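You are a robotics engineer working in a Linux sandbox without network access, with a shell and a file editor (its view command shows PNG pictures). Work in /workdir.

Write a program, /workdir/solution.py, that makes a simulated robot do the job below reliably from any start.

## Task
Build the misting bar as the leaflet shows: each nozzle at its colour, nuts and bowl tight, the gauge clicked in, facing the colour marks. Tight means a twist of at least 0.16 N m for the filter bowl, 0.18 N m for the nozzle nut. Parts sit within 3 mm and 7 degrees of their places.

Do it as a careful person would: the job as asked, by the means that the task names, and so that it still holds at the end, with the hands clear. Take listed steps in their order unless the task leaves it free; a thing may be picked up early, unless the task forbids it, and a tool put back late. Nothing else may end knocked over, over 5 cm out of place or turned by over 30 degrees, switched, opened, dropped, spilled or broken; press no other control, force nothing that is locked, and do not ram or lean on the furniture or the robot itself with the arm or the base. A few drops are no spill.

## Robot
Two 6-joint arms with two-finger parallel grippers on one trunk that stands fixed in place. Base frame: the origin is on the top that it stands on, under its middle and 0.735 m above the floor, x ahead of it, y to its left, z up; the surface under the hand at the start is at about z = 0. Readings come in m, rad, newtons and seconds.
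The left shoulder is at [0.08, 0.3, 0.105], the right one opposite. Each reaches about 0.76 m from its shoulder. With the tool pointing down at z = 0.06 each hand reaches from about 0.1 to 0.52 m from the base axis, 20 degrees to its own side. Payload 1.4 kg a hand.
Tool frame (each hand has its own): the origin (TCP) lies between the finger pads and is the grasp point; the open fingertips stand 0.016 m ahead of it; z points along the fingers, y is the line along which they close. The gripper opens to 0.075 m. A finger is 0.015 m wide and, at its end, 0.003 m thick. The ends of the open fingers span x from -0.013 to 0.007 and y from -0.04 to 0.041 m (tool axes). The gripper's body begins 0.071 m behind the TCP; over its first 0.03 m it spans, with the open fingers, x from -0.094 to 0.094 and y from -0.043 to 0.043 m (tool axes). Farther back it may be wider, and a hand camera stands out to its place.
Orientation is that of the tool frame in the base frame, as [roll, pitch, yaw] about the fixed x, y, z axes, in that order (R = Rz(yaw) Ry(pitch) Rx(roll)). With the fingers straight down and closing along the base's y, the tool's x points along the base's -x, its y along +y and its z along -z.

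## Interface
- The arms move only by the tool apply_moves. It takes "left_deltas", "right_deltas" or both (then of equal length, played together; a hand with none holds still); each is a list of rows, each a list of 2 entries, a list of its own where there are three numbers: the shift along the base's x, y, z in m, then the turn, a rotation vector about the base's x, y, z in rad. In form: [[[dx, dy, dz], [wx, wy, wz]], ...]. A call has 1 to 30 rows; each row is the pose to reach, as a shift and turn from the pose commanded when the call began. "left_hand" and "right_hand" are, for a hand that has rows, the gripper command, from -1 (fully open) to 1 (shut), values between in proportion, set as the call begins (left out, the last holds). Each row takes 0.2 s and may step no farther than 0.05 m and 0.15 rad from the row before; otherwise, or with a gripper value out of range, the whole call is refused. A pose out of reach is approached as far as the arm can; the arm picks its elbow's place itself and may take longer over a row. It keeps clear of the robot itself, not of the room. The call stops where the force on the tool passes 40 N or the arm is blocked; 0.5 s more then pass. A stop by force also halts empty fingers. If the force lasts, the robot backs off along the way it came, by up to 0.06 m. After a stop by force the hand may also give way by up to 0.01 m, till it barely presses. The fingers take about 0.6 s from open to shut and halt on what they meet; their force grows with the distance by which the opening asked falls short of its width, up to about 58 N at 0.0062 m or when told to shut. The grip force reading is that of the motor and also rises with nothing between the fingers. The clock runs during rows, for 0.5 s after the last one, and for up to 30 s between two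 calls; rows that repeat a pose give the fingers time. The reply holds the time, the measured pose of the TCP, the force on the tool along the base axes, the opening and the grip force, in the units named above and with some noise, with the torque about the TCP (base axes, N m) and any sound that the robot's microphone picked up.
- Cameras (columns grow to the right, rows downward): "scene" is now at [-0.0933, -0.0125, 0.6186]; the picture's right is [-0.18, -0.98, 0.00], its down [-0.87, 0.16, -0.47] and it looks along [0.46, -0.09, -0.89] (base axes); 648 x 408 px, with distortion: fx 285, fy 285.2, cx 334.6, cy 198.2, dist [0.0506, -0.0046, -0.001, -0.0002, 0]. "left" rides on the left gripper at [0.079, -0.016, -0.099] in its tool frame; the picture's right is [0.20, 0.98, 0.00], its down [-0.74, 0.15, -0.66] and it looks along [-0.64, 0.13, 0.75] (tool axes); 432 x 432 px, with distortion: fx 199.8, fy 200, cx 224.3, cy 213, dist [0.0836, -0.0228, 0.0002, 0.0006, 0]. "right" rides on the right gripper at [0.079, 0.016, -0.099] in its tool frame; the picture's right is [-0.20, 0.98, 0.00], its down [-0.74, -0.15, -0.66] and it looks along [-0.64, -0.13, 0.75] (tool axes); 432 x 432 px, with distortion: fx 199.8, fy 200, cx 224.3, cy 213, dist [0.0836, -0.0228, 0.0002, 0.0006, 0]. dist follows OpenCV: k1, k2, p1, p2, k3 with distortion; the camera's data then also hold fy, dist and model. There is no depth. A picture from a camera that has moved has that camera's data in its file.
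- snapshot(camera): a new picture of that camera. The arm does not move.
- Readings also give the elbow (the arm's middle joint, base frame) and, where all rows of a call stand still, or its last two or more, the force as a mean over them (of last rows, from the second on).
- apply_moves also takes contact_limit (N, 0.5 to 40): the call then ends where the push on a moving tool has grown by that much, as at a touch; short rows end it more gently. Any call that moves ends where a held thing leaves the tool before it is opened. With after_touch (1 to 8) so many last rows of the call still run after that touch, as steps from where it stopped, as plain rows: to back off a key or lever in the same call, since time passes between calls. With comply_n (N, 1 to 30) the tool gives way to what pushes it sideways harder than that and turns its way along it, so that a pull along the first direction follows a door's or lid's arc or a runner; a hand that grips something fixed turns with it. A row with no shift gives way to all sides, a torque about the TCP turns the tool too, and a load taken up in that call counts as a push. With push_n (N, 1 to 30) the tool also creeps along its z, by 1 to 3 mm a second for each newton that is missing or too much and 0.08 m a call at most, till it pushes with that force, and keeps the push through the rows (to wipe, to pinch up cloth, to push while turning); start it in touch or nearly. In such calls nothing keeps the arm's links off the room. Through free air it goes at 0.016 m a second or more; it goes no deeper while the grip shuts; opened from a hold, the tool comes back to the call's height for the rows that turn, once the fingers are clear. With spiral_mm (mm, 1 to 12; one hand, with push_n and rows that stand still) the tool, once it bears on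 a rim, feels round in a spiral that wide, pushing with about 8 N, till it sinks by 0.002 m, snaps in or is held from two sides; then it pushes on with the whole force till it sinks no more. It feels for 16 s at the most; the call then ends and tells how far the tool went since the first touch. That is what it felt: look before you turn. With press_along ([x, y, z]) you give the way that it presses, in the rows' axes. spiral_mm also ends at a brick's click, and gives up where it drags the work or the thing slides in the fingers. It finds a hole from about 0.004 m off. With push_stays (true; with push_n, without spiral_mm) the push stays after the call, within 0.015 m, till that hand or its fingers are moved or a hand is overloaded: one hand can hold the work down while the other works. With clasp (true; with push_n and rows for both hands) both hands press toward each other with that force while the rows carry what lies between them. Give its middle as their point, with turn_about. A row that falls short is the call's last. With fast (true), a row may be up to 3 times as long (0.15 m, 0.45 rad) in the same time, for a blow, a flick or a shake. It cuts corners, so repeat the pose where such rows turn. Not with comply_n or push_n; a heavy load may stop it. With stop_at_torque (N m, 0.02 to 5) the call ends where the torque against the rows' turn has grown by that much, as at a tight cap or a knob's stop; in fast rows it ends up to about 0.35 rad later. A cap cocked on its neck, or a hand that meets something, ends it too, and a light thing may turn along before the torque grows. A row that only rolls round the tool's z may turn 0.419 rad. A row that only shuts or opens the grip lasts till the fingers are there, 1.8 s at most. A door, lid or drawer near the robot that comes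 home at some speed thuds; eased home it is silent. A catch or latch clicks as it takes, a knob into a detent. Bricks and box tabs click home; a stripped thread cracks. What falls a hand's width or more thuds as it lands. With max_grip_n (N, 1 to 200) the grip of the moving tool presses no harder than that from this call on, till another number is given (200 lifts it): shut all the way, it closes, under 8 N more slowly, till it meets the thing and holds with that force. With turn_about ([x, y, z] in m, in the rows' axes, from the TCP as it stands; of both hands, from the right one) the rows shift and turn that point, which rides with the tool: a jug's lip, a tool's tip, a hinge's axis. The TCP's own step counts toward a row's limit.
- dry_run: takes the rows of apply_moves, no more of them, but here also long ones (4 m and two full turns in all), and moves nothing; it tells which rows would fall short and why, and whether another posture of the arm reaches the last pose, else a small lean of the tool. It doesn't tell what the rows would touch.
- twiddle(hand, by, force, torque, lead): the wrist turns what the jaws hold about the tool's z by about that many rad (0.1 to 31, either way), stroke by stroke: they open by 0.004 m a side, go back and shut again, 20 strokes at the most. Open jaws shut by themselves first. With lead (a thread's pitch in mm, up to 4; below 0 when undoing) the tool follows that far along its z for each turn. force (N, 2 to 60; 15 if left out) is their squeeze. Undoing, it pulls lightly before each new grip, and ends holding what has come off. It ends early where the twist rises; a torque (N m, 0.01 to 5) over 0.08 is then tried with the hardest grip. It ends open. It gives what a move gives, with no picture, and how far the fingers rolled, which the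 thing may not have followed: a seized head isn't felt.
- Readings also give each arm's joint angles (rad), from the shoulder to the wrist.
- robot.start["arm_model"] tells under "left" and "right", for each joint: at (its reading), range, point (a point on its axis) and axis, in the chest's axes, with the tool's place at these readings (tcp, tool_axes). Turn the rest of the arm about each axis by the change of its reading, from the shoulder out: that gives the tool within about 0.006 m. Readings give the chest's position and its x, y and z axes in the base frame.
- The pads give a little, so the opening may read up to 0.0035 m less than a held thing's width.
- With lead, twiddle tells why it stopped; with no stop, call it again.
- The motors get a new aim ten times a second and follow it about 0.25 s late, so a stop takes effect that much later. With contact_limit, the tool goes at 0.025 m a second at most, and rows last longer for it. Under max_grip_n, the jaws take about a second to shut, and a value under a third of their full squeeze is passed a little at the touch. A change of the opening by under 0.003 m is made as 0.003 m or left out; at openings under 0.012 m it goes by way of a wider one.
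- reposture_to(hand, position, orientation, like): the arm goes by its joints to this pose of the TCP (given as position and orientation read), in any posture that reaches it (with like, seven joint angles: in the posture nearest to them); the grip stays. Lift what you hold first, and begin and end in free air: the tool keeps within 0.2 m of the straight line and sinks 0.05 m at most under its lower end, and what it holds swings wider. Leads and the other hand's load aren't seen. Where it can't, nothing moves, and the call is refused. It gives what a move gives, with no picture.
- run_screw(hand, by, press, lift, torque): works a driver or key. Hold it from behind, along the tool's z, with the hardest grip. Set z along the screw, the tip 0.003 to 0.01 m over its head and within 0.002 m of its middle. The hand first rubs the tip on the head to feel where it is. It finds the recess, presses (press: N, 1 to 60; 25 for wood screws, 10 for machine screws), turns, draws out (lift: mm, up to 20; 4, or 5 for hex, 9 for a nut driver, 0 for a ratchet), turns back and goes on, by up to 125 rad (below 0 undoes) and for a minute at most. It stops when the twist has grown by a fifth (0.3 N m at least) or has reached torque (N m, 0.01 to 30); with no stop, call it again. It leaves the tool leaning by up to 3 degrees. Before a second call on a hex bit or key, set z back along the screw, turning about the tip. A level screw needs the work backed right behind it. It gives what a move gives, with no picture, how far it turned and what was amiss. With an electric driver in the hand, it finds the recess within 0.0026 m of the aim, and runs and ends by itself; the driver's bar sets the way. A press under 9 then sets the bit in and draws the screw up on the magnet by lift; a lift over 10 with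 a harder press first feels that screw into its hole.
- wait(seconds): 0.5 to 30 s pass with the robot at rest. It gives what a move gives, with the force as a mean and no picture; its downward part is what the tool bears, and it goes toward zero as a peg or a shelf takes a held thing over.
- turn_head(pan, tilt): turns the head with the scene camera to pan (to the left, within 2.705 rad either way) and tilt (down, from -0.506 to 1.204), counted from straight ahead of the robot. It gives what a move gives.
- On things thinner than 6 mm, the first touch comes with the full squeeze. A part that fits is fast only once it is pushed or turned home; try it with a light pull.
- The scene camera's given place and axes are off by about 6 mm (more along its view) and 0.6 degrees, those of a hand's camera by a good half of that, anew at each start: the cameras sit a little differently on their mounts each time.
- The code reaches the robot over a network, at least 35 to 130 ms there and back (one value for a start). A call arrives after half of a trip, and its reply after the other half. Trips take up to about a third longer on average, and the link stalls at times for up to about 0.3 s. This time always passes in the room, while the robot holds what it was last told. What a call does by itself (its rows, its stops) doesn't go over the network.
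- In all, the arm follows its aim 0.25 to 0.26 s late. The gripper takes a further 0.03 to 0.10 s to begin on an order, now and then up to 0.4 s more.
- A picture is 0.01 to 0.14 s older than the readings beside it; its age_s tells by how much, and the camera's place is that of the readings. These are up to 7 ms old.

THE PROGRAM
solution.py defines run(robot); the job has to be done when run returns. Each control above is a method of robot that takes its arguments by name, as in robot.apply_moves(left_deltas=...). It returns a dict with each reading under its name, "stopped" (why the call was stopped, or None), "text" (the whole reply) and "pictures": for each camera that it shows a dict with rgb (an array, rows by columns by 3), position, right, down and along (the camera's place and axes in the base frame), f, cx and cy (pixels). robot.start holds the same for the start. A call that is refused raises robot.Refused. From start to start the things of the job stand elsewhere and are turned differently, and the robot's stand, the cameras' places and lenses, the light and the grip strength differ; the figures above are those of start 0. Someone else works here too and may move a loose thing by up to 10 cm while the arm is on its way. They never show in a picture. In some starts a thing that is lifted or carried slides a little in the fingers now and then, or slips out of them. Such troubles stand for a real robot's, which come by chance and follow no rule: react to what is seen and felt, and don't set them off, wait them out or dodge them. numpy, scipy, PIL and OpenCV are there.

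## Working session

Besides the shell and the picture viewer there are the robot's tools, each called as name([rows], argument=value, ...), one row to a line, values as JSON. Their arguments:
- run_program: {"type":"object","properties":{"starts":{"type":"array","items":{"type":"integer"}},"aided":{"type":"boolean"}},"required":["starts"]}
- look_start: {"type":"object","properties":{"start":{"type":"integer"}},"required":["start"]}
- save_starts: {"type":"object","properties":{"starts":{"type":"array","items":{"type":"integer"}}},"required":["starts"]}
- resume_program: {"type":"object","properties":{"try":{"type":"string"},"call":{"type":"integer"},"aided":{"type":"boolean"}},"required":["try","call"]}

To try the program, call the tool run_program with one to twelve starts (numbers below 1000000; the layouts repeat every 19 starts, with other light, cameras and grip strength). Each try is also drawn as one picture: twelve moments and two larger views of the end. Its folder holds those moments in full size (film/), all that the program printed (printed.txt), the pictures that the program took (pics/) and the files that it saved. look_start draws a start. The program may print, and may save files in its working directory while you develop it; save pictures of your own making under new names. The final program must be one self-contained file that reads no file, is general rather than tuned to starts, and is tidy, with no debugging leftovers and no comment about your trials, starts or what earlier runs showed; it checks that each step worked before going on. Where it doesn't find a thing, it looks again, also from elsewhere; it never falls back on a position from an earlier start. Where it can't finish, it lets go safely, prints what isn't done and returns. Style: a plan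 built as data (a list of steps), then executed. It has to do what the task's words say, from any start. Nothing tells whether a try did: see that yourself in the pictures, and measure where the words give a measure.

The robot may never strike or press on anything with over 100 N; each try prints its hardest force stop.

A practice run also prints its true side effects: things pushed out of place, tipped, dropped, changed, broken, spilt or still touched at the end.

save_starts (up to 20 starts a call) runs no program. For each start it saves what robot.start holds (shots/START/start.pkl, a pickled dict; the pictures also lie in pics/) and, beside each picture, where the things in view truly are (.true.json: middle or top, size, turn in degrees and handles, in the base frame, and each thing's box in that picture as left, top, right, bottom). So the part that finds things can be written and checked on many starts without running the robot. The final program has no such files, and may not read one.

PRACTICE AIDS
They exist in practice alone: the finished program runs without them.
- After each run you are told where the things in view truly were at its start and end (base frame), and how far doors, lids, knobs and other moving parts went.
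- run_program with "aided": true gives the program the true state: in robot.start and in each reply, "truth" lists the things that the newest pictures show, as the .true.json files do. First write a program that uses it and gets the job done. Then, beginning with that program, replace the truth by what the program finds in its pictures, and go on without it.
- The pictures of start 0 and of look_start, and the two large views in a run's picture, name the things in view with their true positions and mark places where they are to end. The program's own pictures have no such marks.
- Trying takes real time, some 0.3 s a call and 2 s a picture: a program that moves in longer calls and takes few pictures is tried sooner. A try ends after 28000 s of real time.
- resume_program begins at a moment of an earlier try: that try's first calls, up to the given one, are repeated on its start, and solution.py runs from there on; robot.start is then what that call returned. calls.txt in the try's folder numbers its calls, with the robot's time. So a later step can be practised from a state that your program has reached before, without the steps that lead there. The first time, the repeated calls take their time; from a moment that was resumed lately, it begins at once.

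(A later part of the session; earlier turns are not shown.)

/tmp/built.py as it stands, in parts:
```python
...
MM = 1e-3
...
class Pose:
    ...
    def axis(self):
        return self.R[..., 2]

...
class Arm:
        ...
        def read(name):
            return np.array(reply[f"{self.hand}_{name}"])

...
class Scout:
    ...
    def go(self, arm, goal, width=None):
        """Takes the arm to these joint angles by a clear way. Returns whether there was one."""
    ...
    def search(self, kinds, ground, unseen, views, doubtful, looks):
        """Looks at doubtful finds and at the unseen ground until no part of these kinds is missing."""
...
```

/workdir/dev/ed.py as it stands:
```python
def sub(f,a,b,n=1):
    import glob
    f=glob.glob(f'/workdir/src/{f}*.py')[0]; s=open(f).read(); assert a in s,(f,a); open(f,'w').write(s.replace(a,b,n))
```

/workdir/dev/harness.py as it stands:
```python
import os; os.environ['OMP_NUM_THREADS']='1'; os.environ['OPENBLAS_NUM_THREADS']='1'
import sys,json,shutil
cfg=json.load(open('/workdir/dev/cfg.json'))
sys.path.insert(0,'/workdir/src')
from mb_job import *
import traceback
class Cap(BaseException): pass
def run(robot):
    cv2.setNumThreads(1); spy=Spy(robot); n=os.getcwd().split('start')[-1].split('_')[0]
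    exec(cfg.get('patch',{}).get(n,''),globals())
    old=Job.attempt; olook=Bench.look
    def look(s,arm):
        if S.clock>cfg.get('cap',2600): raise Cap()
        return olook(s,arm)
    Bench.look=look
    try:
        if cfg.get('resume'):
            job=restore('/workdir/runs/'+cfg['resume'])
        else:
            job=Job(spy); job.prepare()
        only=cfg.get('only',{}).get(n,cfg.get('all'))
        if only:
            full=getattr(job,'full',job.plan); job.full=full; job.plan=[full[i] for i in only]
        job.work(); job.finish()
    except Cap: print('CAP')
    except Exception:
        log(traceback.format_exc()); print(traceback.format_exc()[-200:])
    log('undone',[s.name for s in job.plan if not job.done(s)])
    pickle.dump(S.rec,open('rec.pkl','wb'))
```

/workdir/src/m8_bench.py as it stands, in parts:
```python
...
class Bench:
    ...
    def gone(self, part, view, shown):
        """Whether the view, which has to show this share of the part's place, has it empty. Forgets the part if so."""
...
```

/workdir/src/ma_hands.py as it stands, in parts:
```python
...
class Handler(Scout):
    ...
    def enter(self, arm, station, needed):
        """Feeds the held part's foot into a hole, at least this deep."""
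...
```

```bash
cd /workdir; ls runs | grep -E '^(017|018|019)' | tr '\n' ' '; echo; head -c 1500 runs/019_start70/log.txt | tail -c 600; echo; grep -n "bowl" runs/019_start70/log.txt | head -20
```

```text
017_start38 017_start39 017_start40 017_start43 017_start47 017_start48 017_start50 017_start51 017_start52 017_start53 017_start54 017_start55 018_start22 019_start57 019_start58 019_start59 019_start60 019_start62 019_start66 019_start67 019_start70 019_start71 019_start72 019_start73 019_start74 
 -0.5 -1.8]
[33 78s c16] cal right 0.71 944 [0.1] 1 0 
[35 82s c17] cal right 0.70 824 [0.3] 2 0 
[37 88s c18] cal right 0.75 921 [0.5] 3 0 
[39 91s c18] cal right 0.72 918 [0.9] 4 0 
[41 96s c19] cal right 0.73 1012 [3.] 5 0 
[43 101s c20] cal right 0.67 517 [2.2] 6 0 
[45 107s c20] cal right 0.62 128 [1.] 7 0 
[47 111s c21] cal right 1.00 14 [1.] 7 0 
[49 115s c21] cal right 0.60 315 [1.5] 8 0 
[51 121s c22] cal right 0.85 76 [1.5] 8 0 
[51 121s c25] cal right 0.85 76 [1.5] 8 0 [1.9 1.2 2.8 1.5 2.1 2.7 1.1 1.5]
[51 121s c25] rig [ 0.564 -0.411 -0.637  3.575  0.224  0.478] [19.7 -7.6 -2.7 -2.
39:[51 121s c42] found 1.42 bowl [395.6 540.4  41. ] tip 0 | err [0.6 0.4 2. ] tilt 0 yaw -90.0 true [395. 540.  39.]
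83:[79 191s c56] ===== bowl screwed over the screen
86:[81 195s c58] recheck 1.33 bowl [396.  539.7  39. ] tip 1 | err [ 1.  -0.3 -0. ] tilt 0 yaw -90.0 true [395. 540.  39.]
87:[83 198s c58] last 0.50 bowl [396.8 540.   38.7] tip 1 | err [ 1.8 -0.  -0.3] tilt 0 yaw -90.0 true [395. 540.  39.]
95:[90 208s c60] held 0.70 [ 0.   0.  -1.1] [-0. -2.  0.] bowl [394.5 538.9  66.9] tip 2 | err [ 0.5 -0.1  1.9] tilt 0 yaw -90.0 true [394. 539.  65.]
96:[92 212s c60] held 0.71 [-0.3  0.1  0.6] [0.  0.1 0. ] bowl [367.2 321.5 164. ] tip 11 | err [ 1.2 -0.5 -0. ] tilt 9 yaw -97.0 true [366. 322. 164.]
99:[95 215s c60] held 0.76 [ 0.  -0.  -0.2] [-0.1 -0.2 -0. ] bowl [368.5 321.6 156.8] tip 9 | err [ 0.5 -0.4  0.8] tilt 8 yaw -97.0 true [368. 322. 156.]
103:[99 220s c61] held 0.78 [-0.   0.1 -0.1] [-0.1 -0.3  0. ] bowl [370.  319.7 156.7] tip 10 | err [ 1.  -0.3  0.7] tilt 8 yaw -97.0 true [369. 320. 156.]
106:[102 225s c61] held 0.77 [ 1.2 -0.2  0. ] [ 0.5  2.5 -0.1] bowl [374.6 320.6 116.4] tip 2 | err [1.6 0.6 0.4] tilt 1 yaw -97.0 true [373. 320. 116.]
110:[108 236s c62] held 0.77 [-0.  -0.   0.1] [ 0. -0. -0.] bowl [376.4 321.9 114.4] tip 1 | err [1.4 0.9 0.4] tilt 1 yaw -98.0 true [375. 321. 114.]
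126:[121 260s c62] held 0.75 [-1.1  0.5  0.5] [-0.8 -2.4  0.2] bowl [374.4 318.8 107.1] tip 1 | err [-0.6 -1.2  0.1] tilt 0 yaw -96.0 true [375. 320. 107.]
129:[124 263s c62] held 0.77 [ 0.4 -0.1 -0.1] [ 0.1  0.7 -0.1] bowl [376.  319.6 112.7] tip 1 | err [ 1.  -0.4 -0.3] tilt 1 yaw -96.0 true [375. 320. 113.]
133:[126 266s c63] held 0.76 [-0.   0.   0.1] [0. 0. 0.] bowl [375.9 320.2 112.9] tip 1 | err [ 0.9  0.2 -0.1] tilt 1 yaw -95.0 true [375. 320. 113.]
149:[139 290s c63] held 0.76 [-0.7 -0.1 -0. ] [ 0.3 -1.1 -0. ] bowl [374.3 319.1 107. ] tip 1 | err [-0.7 -0.9 -0. ] tilt 0 yaw -94.0 true [375. 320. 107.]
152:[142 292s c64] held 0.75 [ 0.3 -0.1 -0.1] [ 0.1  0.5 -0.1] bowl [375.8 319.3 114.5] tip 1 | err [ 0.8 -0.7  0.5] tilt 1 yaw -94.0 true [375. 320. 114.]
156:[146 302s c64] held 0.75 [-0.2  0.  -0. ] [-0.1 -0.4  0. ] bowl [374.  318.3 114.6] tip 1 | err [ 1.  -0.7  0.6] tilt 1 yaw -93.0 true [373. 319. 114.]
160:[148 306s c64] held 0.75 [-0.1  0.   0. ] [-0.1 -0.2  0. ] bowl [374.4 318.7 114.7] tip 1 | err [ 0.4 -0.3  0.7] tilt 1 yaw -93.0 true [374. 319. 114.]
176:[161 329s c65] held 0.71 [-0.7  0.1  1.3] [ 0.3 -1.2  0. ] bowl [374.2 319.2 106.8] tip 0 | err [-0.8 -0.8 -0.2] tilt 0 yaw -89.0 true [375. 320. 107.]
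179:[164 332s c65] held 0.73 [ 0.5 -0.3 -0.1] [ 0.3  0.8 -0.1] bowl [375.8 319.1 113.7] tip 1 | err [ 0.8 -0.9 -0.3] tilt 1 yaw -89.0 true [375. 320. 114.]
183:[166 336s c66] held 0.75 [-0.1  0.1  0.1] [-0.1 -0.2  0. ] bowl [377.2 319.9 114.4] tip 2 | err [ 1.2 -0.1  0.4] tilt 2 yaw -90.0 true [376. 320. 114.]
```

```bash
cd /workdir; cat src/m3_models*
```

```text
from m2_vision import *  # dev

# ---------------------------------------------------------------- the kit and the robot as solids (mm)

MARKS = ("red", "yellow", "green", "blue")
PORT_Y = (0, -56, -112, -168)
PORT_TOP, GAUGE_Y, GAUGE_TOP, FILTER_Y = 79, 60.1, 74.5, 128.1
NOZZLE_RACK = [(-130.3, -387 + 50 * i, 21.6, 6.7) for i in range(4)]  # x, y, z and width of each hole's mouth
STRAINER_RACK = [(-130.3, 213.3 + 50 * i, 29.7, 12.3) for i in range(4)]
GAUGE_BLOCK = [(89.3, 258, 26.2, 9.3)]
TABLE_X, TABLE_Y = (-445, 355), (-655, 525)


def bar_model(marks=MARKS):
    """The bar. Its origin is on the table under the nozzle port next to the gauge; the marks lie toward -x."""
    pieces = box((-50.6, 39.2), (-201.7, 178), (9, 19.4), "plate")
    pieces += lathe([(-201.3, -184, 29.5, 29.5, "pipe"), (-184, 158.1, 25.1, 25.1, "pipe"),
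                     (158.1, 164.2, 23.8, 23.8, "orange"), (164.2, 186, 17.5, 13.3, "orange")], (0, 0, 43), Y)
    for y, colour in zip(PORT_Y, marks):
        pieces += box((-47.3, -23.4), (y - 21, y + 21), (19.4, 19.5), colour)
        pieces += lathe([(29.2, 60.8, 30.3, 30, "pipe"), (60.8, PORT_TOP, 18.9, 18.9, "pipe"),
                         (PORT_TOP, PORT_TOP + 0.05, 12.1, 12.1, "bore")], (0, y, 0))
    pieces += lathe([(45, 59.3, 21.9, 21.9, "pipe"), (59.3, GAUGE_TOP, 17.7, 17.7, "blue"),
                     (GAUGE_TOP, GAUGE_TOP + 0.05, 8.4, 8.4, "pit")], (0, GAUGE_Y, 0))
    pieces += lathe([(21.3, 65.7, 44.1, 49, "black"), (65.7, 67, 44.7, 46.2, "seal"),
                     (67, PORT_TOP, 34.6, 34.6, "black"), (PORT_TOP, PORT_TOP + 0.05, 24.5, 24.5, "pit")],
                    (0, FILTER_Y, 0))
    for y in (88, -28, -140):
        pieces += box((-16.5, 16.5), (y - 4.4, y + 4.4), (19.4, 48), "black")
    return Model(pieces)


def board_model():
    """The work board with its racks and the gauge's block, in the frame of a bar that lies in its middle."""
    pieces = box((-185.3, 142.6), (-441.2, 417.2), (0, 9), "wood")
    for holes in (NOZZLE_RACK, STRAINER_RACK, GAUGE_BLOCK):
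        (x, first, top, _), last = holes[0], holes[-1][1]
        pieces += box((x - 12, x + 12), (first - 16, last + 16), (9, top), "rack")
        for _, y, _, bore in holes:
            pieces += lathe([(top, top + 0.05, bore, bore, "hole")], (x, y, 0))
    return Model(pieces)


def surroundings_model():
    """The leaflet on its stand and the end of the table where other things are kept, in the board's frame."""
    outline = ((160, 0), (160, 14), (250, 272), (362, 272), (362, 0))
    return Model(hull([(x, y, z) for y in (-227, 203) for x, z in outline], "unknown")
                 + box((-200, 130), (TABLE_Y[0], -480), (0, 60), "unknown"))


def backdrop_model():
    """The walls at two edges of the table and the floor beyond the other two, in the board's frame."""
    (near, far), (right, left), wide = TABLE_X, TABLE_Y, (-2000, 2000)
    return Model(box((far, 2000), wide, (-9, 900), "unknown") + box(wide, (left, 2000), (-9, 900), "unknown")
                 + box((-2000, near), wide, (-9, 1), "unknown") + box(wide, (-2000, right), (-9, 1), "unknown"))


def stand_model():
    """The robot's column and the feet of its arms."""
    pieces = lathe([(0, 30, 125, 125, "unknown"), (30, 500, 70, 70, "unknown")], (-15, 0, 0))
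    for y in (-300, 300):
        pieces += box((18, 102), (y - 106, y + 106), (0, 12), "unknown")
        pieces += lathe([(0, 75, 84, 84, "unknown")], (60, y, 0))
    return Model(pieces)


FINGER_SECTIONS = [[(x, y, 16) for x in (-4.4, 6.4) for y in (0, 2.6)],
                   [(x, y, -10.7) for x in (-31, 6.7) for y in (0.3, 7.2)],
                   [(x, y, -36) for x in (-56, 6.8) for y in (3, 17.5)],
                   [(x, y, -68) for x in (-88, 10) for y in (3, 32)]]


def hand_model(width):
    """The gripper at this opening. Only the ends of the fingers are true enough to be fitted to pictures."""
    pieces = box((-96, 6), (-62, 62), (-150, -64), "unknown")
    for side in (-1, 1):
        for near, far, material in zip(FINGER_SECTIONS, FINGER_SECTIONS[1:], ("finger", "finger", "unknown")):
            pieces += hull([(x, side * (width / MM / 2 + y), z) for x, y, z in near + far], material)
    return Model(pieces)


def limb_model(hand, q, with_hand):
    """An arm as rough rods."""
    tool, links = chain(hand, q)
    ends = links[:4] + [tool([-0.044, 0, -0.09])]
    rods = [(a, b, 105) for a, b in zip(ends, ends[1:])][:4 if with_hand else 2]
    if with_hand:
        rods += [(tool([-0.04, 0, -0.11]), tool([-0.03, 0, -0.03]), 170),
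                 (tool([-0.02, 0, -0.04]), tool([-0.005, 0, 0.0]), 120),
                 (tool([0, 0, -0.12]), tool([0.085, 0, -0.1]), 65)]
    return Model([piece for a, b, d in rods
                  for piece in lathe([(-25, norm(b - a) / MM + 25, d, d, "unknown")], a / MM, unit(b - a))])


@dataclass
class Hold:
    """Where fingers that close along a part's y may take it: its width there, the level, and how far the fingertips
    may pass that level. flange: whether this is a thin disc, which the fingers do not turn square as they close."""
    width: float
    level: float
    overs: tuple
    flange: bool = False


@dataclass(eq=False)
class Kind:
    """A kind of part. Its frame stands on the middle of its foot, with z up as it goes on the bar.

    shade: the materials by which it is spotted. rests: the ways it can lie, as tips about y in degrees.
    parkings: (tip, by how much it may lean when let go) for putting it down. squeeze: the grip force for it.
    ends: how far the fingertips may pass its axis when they take it by its ends, if they can.
    sockets: the holes on the board that it can stand in. stem: length and width of what goes into them.
    turning: width, level of the fingertips, and the grip forces for running it down its thread and for tightening."""
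    name: str
    model: Model
    shade: tuple
    rests: tuple
    holds: tuple
    parkings: tuple
    squeeze: float
    ends: tuple = ()
    sockets: tuple = ()
    stem: tuple = (0, 0)
    turning: tuple = None
    round: bool = True


def nozzle_kind(colour):
    shape = [(0, 3.7, 4.8, 4.8), (3.7, 6.7, 17.8, 17.8), (6.7, 25.2, 11.7, 11.7), (25.2, 30.8, 11.7, 7)]
    return Kind(colour + " nozzle", Model(lathe([row + (colour,) for row in shape])), (colour,), (0, 30, 99),
                (Hold(11.7, 18, (7, 4)), Hold(11.7, 21.5, (5, 3.5)), Hold(17.8, 3.5, (6, 2.5), True)), ((99, 20),), 20,
                (4.5,), tuple(NOZZLE_RACK + STRAINER_RACK), (3.7, 4.8))


PALE, DARK = ("white", "mesh"), ("black",)
NOZZLES = {colour: nozzle_kind(colour) for colour in MARKS}
STRAINER = Kind("strainer", Model(lathe([(0, 3, 5.5, 10.3, "gauze"), (3, 16.2, 10.3, 10.3, "gauze"),
                                         (16.2, 20.9, 18, 18, "white"), (20.9, 20.95, 6.6, 6.6, "bore")])),
                PALE, (0, 39, 76, 180), (Hold(17.8, 18.6, (5.5, 3.5, 1.8, 0.5), True),), ((76, 20),), 22, (4.5,),
                tuple(STRAINER_RACK), (16.2, 10.3))
NUT = Kind("nut", Model(lathe([(0.45, 0.5, 20, 20, "pit"), (0.5, 17.2, 29, 29, "black"),
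                               (17.2, 20.3, 29, 26.6, "black"), (20.3, 20.35, 12.8, 12.8, "pit")])),
           DARK, (0, 28, 90, 180), (Hold(28.5, 11, (7, 4)),), ((0, 25), (90, 10)), 20, (8,), turning=(28.5, 5, 28, 40))
SCREEN = Kind("screen", Model(lathe([(0, 0.5, 22.4, 22.4, "mesh"), (0.5, 5, 22.9, 22.9, "band"),
                                     (5, 24.2, 22.4, 22.4, "mesh"), (24.2, 28.8, 22.9, 22.9, "band"),
                                     (28.8, 48, 22.4, 22.4, "mesh"), (48, 52.5, 22.9, 22.9, "band"),
                                     (52.5, 53, 22.4, 22.4, "mesh")])),
              PALE, (0, 90), (Hold(22.6, 42, (12, 6)),), ((0, 10), (90, 20)), 15, (7,))
BOWL = Kind("bowl", Model(lathe([(-0.05, 0, 36.8, 36.8, "pit"), (0, 16, 48.5, 48.5, "black"),
                                 (16, 57, 42.5, 42.5, "glass"), (57, 60, 42.5, 37, "glass")])),
            DARK, (0, 93, 180), (Hold(48.5, 9, (6,)), Hold(42, 34, (12,))), ((0, 20), (93, 20)), 20,
            turning=(42, 32, 22, 30))
DIAL = Model(lathe([(-10.35, -10.3, 38, 38, "dial"), (-10.3, 10.3, 42, 42, "case")], (0, 0, 44), X))
GAUGE = Kind("gauge", Model(lathe([(0, 12, 7.7, 7.7, "brass"), (12, 24, 13.6, 13.6, "brass")]) + DIAL.pieces),
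             DARK, (0, -90, 90), (Hold(42, 44, (10, 6)),), ((-90, 20), (90, 20)), 30, (), tuple(GAUGE_BLOCK + STRAINER_RACK),
             (12, 7.7), round=False)
```

```bash
cd /workdir; python3 - <<'E'
import glob,re
for d in sorted(glob.glob('runs/01[79]_*')):
    L=open(d+'/log.txt').read().split('\n'); on=False; out=[]; 
    for i,l in enumerate(L):
        if '=====' in l: on='bowl' in l
        if not on: continue
        m=re.search(r'sunk (\S+) \[(.*?)\] bearing (\S+) (\w+)',l)
        if m:
            nxt=next((x for x in L[i+1:i+25] if 'held' in x),'')
            t=re.search(r'true \[(.*?)\]',nxt); 
            out.append(f"s{m[1]} b{m[3]} {m[4][0]} d{np.hypot(*map(float,m[2].split()[:2])):.1f}" if 0 else f"s{m[1]}/b{m[3]}{m[4][0]}/z{t[1].split()[2] if t else '?'}")
        if 'inspect' in l: out.append('I:'+re.search(r'true \[(.*?)\]',l)[1].split()[2] if 'true' in l else 'I')
    print(d[5:],' '.join(out))
E
```

```text
017_start38 
017_start39 s1.4/b2.4F/z107. s2.0/b3.6T/z107. I:107.
017_start40 
017_start43 s0.1/b2.8F/z107. s4.3/b-3.8T/z107. I:107.
017_start47 s0.8/b3.0F/z107. s1.5/b3.4T/z107. I:107.
017_start48 s2.1/b2.7F/z107. s2.7/b2.1T/z107. I:107.
017_start50 s0.6/b4.4F/z107. s2.8/b3.1T/z107. I:107. I:107. I:107.
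017_start51 
017_start52 
017_start53 
017_start54 s1.2/b3.3F/z108. s0.9/b2.6T/z108. I:107.
017_start55 s2.3/b3.1F/z107. s3.1/b2.3T/z107. I:107.
019_start57 s2.5/b2.3F/z107. s2.8/b2.8T/z107. I:107. I:107. I:107.
019_start58 s2.5/b2.3F/z107. s2.4/b2.3T/z107. I:107.
019_start59 s1.8/b2.3F/z107. s2.2/b3.0T/z107. I:107.
019_start60 s1.2/b3.8F/z107. s1.5/b4.4T/z107. I:107. I:107.
019_start62 s1.9/b-2.6F/z107. s2.1/b2.1T/z107. I:107.
019_start66 s0.2/b3.8F/z108. s0.3/b2.3T/z108. I:107.
019_start67 s0.5/b3.5F/z108. s0.5/b3.5T/z108. I:107.
019_start70 s1.4/b3.9F/z107. s1.8/b3.9F/z107. s0.8/b3.4F/z107. s0.9/b4.7F/z108. s-0.4/b3.6F/z108. s-0.6/b4.5T/z108. s2.3/b2.5F/z107. s2.2/b4.1F/z107. s0.6/b5.2F/z107. s0.3/b4.5T/z107. I:107.
019_start71 s1.2/b2.8F/z107. s1.3/b3.0T/z107. I:107.
019_start72 s2.2/b3.0F/z107. s2.3/b2.4T/z107. I:107.
019_start73 s2.2/b2.7F/z107. s2.7/b2.8T/z107. I:107.
019_start74 s0.9/b2.9F/z107. s0.9/b2.7T/z107. I:107.
```

```bash
cd /workdir; sed -n 104,200p runs/019_start70/log.txt | cut -c1-150
```

```text
[99 220s c61]    sight 0.61 390 [-0.1  0.3 -0.3] [ 0.03 -0.01  0.32]
[99 220s c61]   line up [0.6 0.5] 48.5 tip 9.9
[102 225s c61] held 0.77 [ 1.2 -0.2  0. ] [ 0.5  2.5 -0.1] bowl [374.6 320.6 116.4] tip 2 | err [1.6 0.6 0.4] tilt 1 yaw -97.0 true [373. 320. 116.]
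[102 225s c61]    sight 0.62 391 [ 0.5  0.7 -0.4] [ 0.07 -0.    0.29]
[102 225s c61]   line up [2.4 1.1] 7.9 tip 1.6
[105 235s c61]    trim [2.4 1.1] [3, 5] [1.2 0.2] [3, 5] [0.6 0.3] [3, 5] [0.1 0.2]
[108 236s c62] held 0.77 [-0.  -0.   0.1] [ 0. -0. -0.] bowl [376.4 321.9 114.4] tip 1 | err [1.4 0.9 0.4] tilt 1 yaw -98.0 true [375. 321. 114.]
[108 236s c62]    sight 0.61 393 [ 0.2  0.8 -0.3] [ 0.03 -0.    0.4 ]
[108 236s c62]   line up [ 0.2 -0.2] 5.8 tip 1.5
[108 236s c62]   tap 0
[109 238s c62]     sink 5.3 0.2 -1.4
[110 239s c62]     sink 3.4 0.6 0.9
[111 241s c62]     sink 3.3 -0.3 3.9
[111 241s c62]   sunk 1.4 [-0.4 -0.4 -1.4] bearing 3.9 False
[113 243s c62]     sink 2.5 -0.8 1.6
[113 243s c62]     scrub along 0.3 across 0.4 z -0.5 drag -11 1.6 0.0
[114 245s c62]     scrub along 0.6 across 1.9 z -0.2 drag 5 1.2 1.97259626165372
[115 248s c62]     scrub along 0.5 across 1.0 z 0.1 drag 11 1.2 -0.7089017815318055
[116 250s c62]     scrub along 1.1 across 1.7 z 0.1 drag 12 0.4 1.7876653621236835
[117 253s c62]     scrub along 1.1 across 0.6 z 0.1 drag 20 1.5 -1.1712290303568962
[118 255s c62]     scrub along 1.5 across 1.9 z -0.1 drag 24 0.6 1.7260217289470048
[119 257s c62]     scrub along 1.7 across 0.9 z -0.1 drag 31 1.7 -1.571912646005308
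[121 260s c62] held 0.75 [-1.1  0.5  0.5] [-0.8 -2.4  0.2] bowl [374.4 318.8 107.1] tip 1 | err [-0.6 -1.2  0.1] tilt 0 yaw -96.0 true [375. 320. 107.
[121 260s c62]    sight 0.61 383 [-1.6 -1.1 -0.4] [-0.02  0.09  0.21]
[121 260s c62]   touch [-0.2 -0.4 -1.5] [-1.  -0.6  1.5]
[124 263s c62] held 0.77 [ 0.4 -0.1 -0.1] [ 0.1  0.7 -0.1] bowl [376.  319.6 112.7] tip 1 | err [ 1.  -0.4 -0.3] tilt 1 yaw -96.0 true [375. 320. 113.
[124 263s c63]    sight 0.63 384 [ 0.3 -0.2 -1. ] [0.01 0.02 0.23]
[124 263s c63]   line up [0.4 0.6] 4.7 tip 0.7
[125 266s c63]    trim [0.4 0.6] [4, 5] [0.1 0.1] [0.1 0.1]
[126 266s c63] held 0.76 [-0.   0.   0.1] [0. 0. 0.] bowl [375.9 320.2 112.9] tip 1 | err [ 0.9  0.2 -0.1] tilt 1 yaw -95.0 true [375. 320. 113.]
[126 266s c63]    sight 0.63 379 [ 0.2  0.3 -0.7] [0.04 0.01 0.32]
[126 266s c63]   line up [0.3 0.5] 4.6 tip 0.6
[126 266s c63]   tap 1
[127 268s c63]     sink 6.9 0.5 0.5
[128 269s c63]     sink 3.2 -0.4 1.3
[129 270s c63]     sink 2.9 -0.0 3.9
[129 270s c63]   sunk 1.8 [-0.5 -0.5 -1.8] bearing 3.9 False
[131 273s c63]     sink 3.3 -0.6 1.4
[131 273s c63]     scrub along 0.2 across 0.1 z 0.3 drag -12 1.4 0.0
[132 275s c63]     scrub along 0.4 across 1.3 z 0.2 drag 3 0.5 1.7561021848404563
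[133 278s c63]     scrub along 0.4 across 0.3 z 0.2 drag 10 1.6 -1.0783083591125608
[134 280s c63]     scrub along 1.0 across 1.3 z 0.1 drag 16 1.3 2.1566167182251217
[135 282s c63]     scrub along 1.3 across -0.6 z 0.0 drag 20 0.8 -1.571249323278303
[136 285s c63]     scrub along 1.8 across 0.7 z 0.1 drag 24 1.3 1.324778841195432
[137 287s c63]     scrub along 2.1 across -0.4 z 0.2 drag 30 1.4 -1.8177198053611743
[139 290s c63] held 0.76 [-0.7 -0.1 -0. ] [ 0.3 -1.1 -0. ] bowl [374.3 319.1 107. ] tip 1 | err [-0.7 -0.9 -0. ] tilt 0 yaw -94.0 true [375. 320. 107.
[139 290s c64]    sight 0.61 376 [-1.8 -0.8 -0.5] [-0.    0.08  0.31]
[139 290s c64]   touch [-0.2 -0.4 -1.5] [-1.  -0.7  1.5]
[142 292s c64] held 0.75 [ 0.3 -0.1 -0.1] [ 0.1  0.5 -0.1] bowl [375.8 319.3 114.5] tip 1 | err [ 0.8 -0.7  0.5] tilt 1 yaw -94.0 true [375. 320. 114.
[142 292s c64]    sight 0.62 392 [ 0.2 -0.4 -0.4] [0.   0.02 0.28]
[142 292s c64]   line up [-0.6 -1.1] 6.0 tip 0.9
[145 302s c64]    trim [-0.6 -1.1] [3, 5] [-0.8 -0.2] [3, 5] [1.5 0.1] [3] [1.2 0.1]
[146 302s c64] held 0.75 [-0.2  0.  -0. ] [-0.1 -0.4  0. ] bowl [374.  318.3 114.6] tip 1 | err [ 1.  -0.7  0.6] tilt 1 yaw -93.0 true [373. 319. 114.
[146 302s c64]    sight 0.62 387 [ 0.2 -0.2 -0.4] [0.02 0.02 0.24]
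[146 302s c64]   line up [1.2 0.1] 6.0 tip 0.8
[147 306s c64]    trim [1.2 0.1] [3] [0.2 0. ] [0.2 0. ]
[148 306s c64] held 0.75 [-0.1  0.   0. ] [-0.1 -0.2  0. ] bowl [374.4 318.7 114.7] tip 1 | err [ 0.4 -0.3  0.7] tilt 1 yaw -93.0 true [374. 319. 114.
[148 306s c65]    sight 0.62 390 [-0.2  0.1 -0.2] [0.02 0.01 0.26]
[148 306s c65]   line up [ 0.3 -0.1] 6.0 tip 1.1
[148 306s c65]   tap 2
[149 307s c65]     sink 8.0 0.1 0.7
[150 309s c65]     sink 4.2 0.8 0.6
[151 310s c65]     sink 3.9 0.6 3.4
[151 310s c65]   sunk 0.8 [ 0.2 -1.1 -0.8] bearing 3.4 False
[153 313s c65]     sink 3.1 -0.4 1.5
[153 313s c65]     scrub along 0.0 across -0.0 z 0.1 drag -13 1.5 0.0
[154 315s c65]     scrub along 0.4 across 0.1 z -0.2 drag 5 0.8 1.4182995741511049
[155 317s c65]     scrub along 0.6 across -0.9 z -0.1 drag 11 1.4 -1.3874669747130375
[156 320s c65]     scrub along 1.3 across 0.4 z 0.1 drag 14 1.0 2.0041189634743874
[157 322s c65]     scrub along 1.1 across -1.2 z 0.2 drag 20 1.1 -1.35663437527497
[158 325s c65]     scrub along 2.0 across 0.1 z 0.3 drag 22 1.0 1.788290767407915
[159 327s c65]     scrub along 1.8 across -1.2 z 0.2 drag 30 1.5 -1.4182995741511049
[161 329s c65] held 0.71 [-0.7  0.1  1.3] [ 0.3 -1.2  0. ] bowl [374.2 319.2 106.8] tip 0 | err [-0.8 -0.8 -0.2] tilt 0 yaw -89.0 true [375. 320. 107.
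[161 329s c65]    sight 0.62 374 [-1.8 -0.9 -0.6] [-0.02  0.1   0.28]
[161 329s c65]   touch [ 0.  -0.  -1.6] [-1.  -0.7  1.6]
[164 332s c65] held 0.73 [ 0.5 -0.3 -0.1] [ 0.3  0.8 -0.1] bowl [375.8 319.1 113.7] tip 1 | err [ 0.8 -0.9 -0.3] tilt 1 yaw -89.0 true [375. 320. 114.
[164 332s c65]    sight 0.64 379 [ 0.1 -0.8 -0.8] [-0.01  0.04  0.28]
[164 332s c66]   line up [2.2 0.5] 5.5 tip 0.9
[165 336s c66]    trim [2.2 0.5] [3, 5] [ 0.3 -0.1] [ 0.3 -0.1]
[166 336s c66] held 0.75 [-0.1  0.1  0.1] [-0.1 -0.2  0. ] bowl [377.2 319.9 114.4] tip 2 | err [ 1.2 -0.1  0.4] tilt 2 yaw -90.0 true [376. 320. 114.
[166 336s c66]    sight 0.62 389 [ 0.  -0.4 -0.2] [-0.02  0.01  0.27]
[166 336s c66]   line up [ 0.4 -0.1] 5.6 tip 1.5
[166 336s c66]   tap 3
[167 337s c66]     sink 6.4 0.2 -0.6
[168 339s c66]     sink 4.3 -0.2 1.5
[169 340s c66]     sink 3.8 0.3 4.7
[169 340s c66]   sunk 0.9 [-0.2 -0.  -0.9] bearing 4.7 False
[171 342s c66]     sink 3.4 -0.4 1.4
[171 342s c66]     scrub along 0.2 across -0.0 z 0.4 drag -13 1.4 0.0
[172 345s c66]     scrub along 0.3 across 0.9 z 0.3 drag 7 1.5 2.3732506103191158
[173 347s c66]     scrub along 0.7 across -0.9 z 0.1 drag 12 1.1 -3.3595365782439433
[174 350s c66]     scrub along 1.3 across 1.1 z 0.3 drag 16 1.3 1.4177860788919392
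[175 352s c66]     scrub along 1.2 across -0.9 z 0.3 drag 20 0.5 -3.6061080702251496
[176 354s c66]     scrub along 1.7 across 1.4 z 0.1 drag 26 1.4 2.126679118337909
[177 357s c66]     scrub along 2.3 across -0.8 z 0.4 drag 29 1.3 -1.880107626356702
[179 359s c66]    doubt hold 0.70 2.4
[179 359s c68] held 0.70 [ 0.9 -0.4 -1.3] [-0.   4.4  0. ] bowl [375.1 318.6 109.3] tip 6 | err [-1.9 -2.4  1.3] tilt 6 yaw -85.0 true [377. 321. 108.
```

```bash
cd /workdir; python3 - <<'E'
import glob,re,collections
import numpy as np
for kind in ('nut screwed','nozzle on','strainer in','screen in','gauge cl'):
  print('##',kind)
  for d in sorted(glob.glob('runs/019_*')):
    L=open(d+'/log.txt').read().split('\n'); on=False; out=[]; 
    for i,l in enumerate(L):
        if '=====' in l:
            on=kind in l
            if on and out and out[-1]!='|': out.append('|')
        if not on: continue
        m=re.search(r'sunk (\S+) \[(.*?)\] bearing (\S+) (\w+)',l)
        if m:
            nxt=next((x for x in L[i+1:i+25] if 'held' in x),'')
            t=re.search(r'true \[(.*?)\]',nxt); 
            out.append(f"{m[1]}{m[4][0]}/{t[1].split()[2][:-1] if t else '?'}")
    print(d[9:],' '.join(out))
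E
```

```text
## nut screwed
start57 
start58 3.5F/86 | 3.2F/86 | 3.3F/86 | 2.8F/86 3.2T/86 |
start59 4.1F/86 | 2.6F/86 2.9T/86 | 3.1F/86 3.8T/86 | 2.7F/86 2.6F/86 3.1T/86 |
start60 
start62 3.2F/86 3.3T/86 | 4.1F/86 | 3.3F/86 | 3.6F/86 |
start66 
start67 2.6F/86 2.4T/86 | 2.8F/86 2.9T/86 | 2.8F/86 2.9T/86 | 2.9F/86 3.0T/86 |
start70 4.1F/86 | -4.1F/86 5.6T/86 | 1.5F/86 4.3T/86 | 3.2F/86 |
start71 4.4F/86 | 3.3F/86 | 3.2F/86 3.8T/86 | 3.6F/86 |
start72 3.3F/86 | 3.0F/86 3.1T/86 | 2.9F/86 2.8T/86 | 2.6F/86 2.5T/86 |
start73 3.9F/86 | 3.0F/86 3.5T/86 | 3.8F/86 | 4.4F/86 |
start74 3.0F/86 3.1T/86 | 3.4F/86 | 2.9F/86 3.2T/86 | 2.6F/86 3.2T/86 |
## nozzle on
start57 
start58 1.6F/43 4.2F/96 | 4.3F/96 | 3.4F/96 | 4.4F/96
start59 4.4F/96 | 4.4F/96 | 3.2F/43 3.3F/96 | 4.2F/96
start60 
start62 4.2F/96 | 4.1F/96 | 4.2F/96 | 4.4F/96
start66 0.8F/43 4.4F/96 | 5.0F/96 | 4.0F/43 |
start67 0.5F/43 4.5F/96 | 1.4F/43 4.6F/96 | 4.7F/96 | 4.1F/96
start70 1.5F/43 4.5F/96 | 4.5F/96 | 4.7F/96 | 4.1F/96
start71 -7.6F/96 4.4T/96 | 2.5F/43 3.9F/96 | 4.9F/96 | 2.9F/43 4.4F/96 | 2.2F/43 4.1F/96
start72 2.9F/96 3.3T/96 | 4.1F/96 | 5.1F/96 | 3.9F/96
start73 4.1F/96 | 4.6F/96 | 4.2F/96 | 4.9F/96
start74 4.2F/96 | 4.3F/96 | 4.6F/96 | 4.6F/96
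## strainer in
start57 6.2F/90 | 8.9F/82 | 6.5F/91 | 4.4F/82 9.4T/82 | 11.5F/79 |
start58 10.7F/80 | 12.1F/81 | 5.0F/82 8.1T/82 | 9.9F/80
start59 10.4F/81 | 8.6F/82 | 10.5F/81 | 8.4F/84
start60 9.6F/81 | 3.6F/89 4.0F/81 12.5T/81 | 10.3F/80 | 7.5F/83
start62 10.4F/80 | 9.1F/82 | 8.0F/82 | 5.2F/86
start66 7.0F/85 | 9.8F/83 | 10.6F/80 | 5.1F/87
start67 9.0F/82 | 10.4F/81 | 6.7F/84 | 3.9F/83 10.4T/83
start70 9.6F/81 | 10.5F/81 | 9.9F/82 | 10.2F/82
start71 -1.4F/90 2.6T/90 | 4.1F/79 11.7T/79 | 8.4F/81 | 11.3F/29 | 12.4F/78
start72 7.6F/84 | 11.1F/78 | 4.7F/81 10.3T/81 | 10.1F/32 | 10.7F/79
start73 9.4F/83 | 10.6F/81 | 12.8F/78 | 9.2F/31 | 13.1F/76
start74 6.8F/84 | 3.7F/87 2.6F/87 3.2T/87 | 6.2F/84 | 4.2F/33 8.9T/33 | 12.4F/78
## screen in
start57 2.7F/104 9.3F/96
start58 11.1F/96
start59 10.5F/96
start60 1.5F/96 11.1T/96
start62 1.6F/96 10.5T/96
start66 0.5F/96 10.4T/96
start67 1.7F/96 11.6T/96
start70 1.4F/96 11.2T/96
start71 9.6F/96
start72 1.1F/106 1.5F/105 9.4F/96
start73 1.3F/96 10.6T/96
start74 1.4F/96 10.9T/96
## gauge cl
start57 
start58 2.8F/61 9.9F/53 11.3F/96
start59 13.0F/52 10.4F/97
start60 
start62 3.2F/61 4.0F/61 4.0F/61 4.3F/61 3.9F/61 | 11.3F/50 10.6F/97
start66 
start67 12.1F/55 10.6F/96
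start70 0.9F/61 0.9F/61 0.5F/61 1.3F/61 12.3F/49 1.0F/98 9.9T/98
start71 3.9F/61 3.4F/61 3.4F/61 3.6F/61 11.4F/53 10.0F/97
start72 3.3F/61 2.7F/61 3.3F/61 12.7F/52 10.4F/96
start73 12.8F/52 | 9.9F/98
start74 12.3F/53 9.9F/97
```

```bash
cd /workdir; python3 - <<'E'
import sys; sys.path.insert(0,'dev')
from ed import sub
sub('mb','''    y: its port along the bar. mouth: where it enters. release: where it is let go. rest: where it then stays.
    home: where it is when fastened. torque: the twist with which it is screwed down; without, it is clicked in.
    hovers: the heights over the mouth at which it is lined up. tilt: how far the tool may lean from its axis.
    under: the step whose part lies beneath it. The other fields tell how the work on it has gone."""''',
'''    y: its port along the bar. mouth: where it enters. release: where it is let go. rest: where it then stays.
    home: where it is when fastened. torque: the twist with which it is screwed down; without, it is clicked in.
    hovers: the heights over the mouth at which it is lined up. entry: how far below the mouth it counts as in.
    tilt: how far the tool may lean from its axis. under: the step whose part lies beneath it.
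    The other fields tell how the work on it has gone."""''')
sub('mb','''    hovers: tuple = (4,)
    tilt''','''    hovers: tuple = (4,)
    entry: float = 5
    tilt''')
sub('mb','0.26, (47, 6), 20, screen)','0.26, (47, 6), 0.8, 20, screen)')
sub('mb','83.6, 79.8, 79.8, tilt=35, under=step)','83.6, 79.8, 79.8, entry=3.2, tilt=35, under=step)')
sub('mb','0.26, (35, 13), 25, step)','0.26, (35, 13), 2.2, 25, step)')
sub('mb','self.enter(arm, goal, np.clip(goal.hole.depth - 0.0007, 0.0032, 0.005))','self.enter(arm, goal, step.entry * MM)')
E
python3 dev/build.py /tmp/sol_test.py; cat dev/mock3.py | head -40
```

```text
undefined set()
unused []
2858 lines; longest 132 over 130: 2
# kinematic crash test with true layout and vision stubbed
import sys; sys.path.insert(0,'/workdir/dev'); from p1 import *
exec(open('/workdir/dev/mock.py').read().split('n=int(sys.argv')[0].replace('from kin import *','from kin import pose,Rot,ik,rv,lg,margin'))
import mb_job as J, ma_hands as H, m8_bench as B
n=int(sys.argv[1]); d=f'/tmp/mock_start{n}'; os.makedirs(d,exist_ok=True); os.chdir(d)
json.dump({'only':{str(n):list(map(int,sys.argv[2].split(',')))}} if len(sys.argv)>2 else {},open('/tmp/cfg.json','w'))
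b0,_=make(n,0)
J.Job.spot_bar=lambda s:(b0.bar,MARKS)
of=H.fit_body
def fb(body,*a,**k): p=body.pose; f=of(body,*a,**k); body.pose=p; f.quality=.9; return f
H.fit_body=B.fit_body=fb; import m5_find; m5_find.fit_body=fb
B.judge=lambda *a:(1,1,1)
def disc(s,*a):
    if s.floor: s.parts=b0.parts
    return []
B.Bench.discover=disc
def fu(s,part,*a): part.sure=2; part.worth=1
B.Finder.follow_up=fu; B.Bench.calibrate=lambda s,arm,*a,**k:arm.sightings.update({len(arm.sightings):0})
og=Arm.grip; op=H.Handler.pick
def pick(s,part,leg): leg.arm.want=leg.width; return op(s,part,leg)
H.Handler.pick=pick; Arm.grip=lambda s,w,*a,**k:og(s,max(w,getattr(s,'want',0)),*a,**k)
Arm.FRICTION=Arm.FRICTION*1e-3; Arm.DRAG=Arm.DRAG*0; Arm.PLAY=Arm.PLAY*0
src=open('/workdir/dev/harness.py').read().replace('/workdir/dev/cfg.json','/tmp/cfg.json'); g={}; exec(src,g); g['run'](Mock(n)); print('mock ok')
```

```bash
cd /workdir; cp -r src old/src_ctx12a; cp dev/harness.py solution.py; echo '{"cap":3800}' > dev/cfg.json
```

```text
(no output)
```

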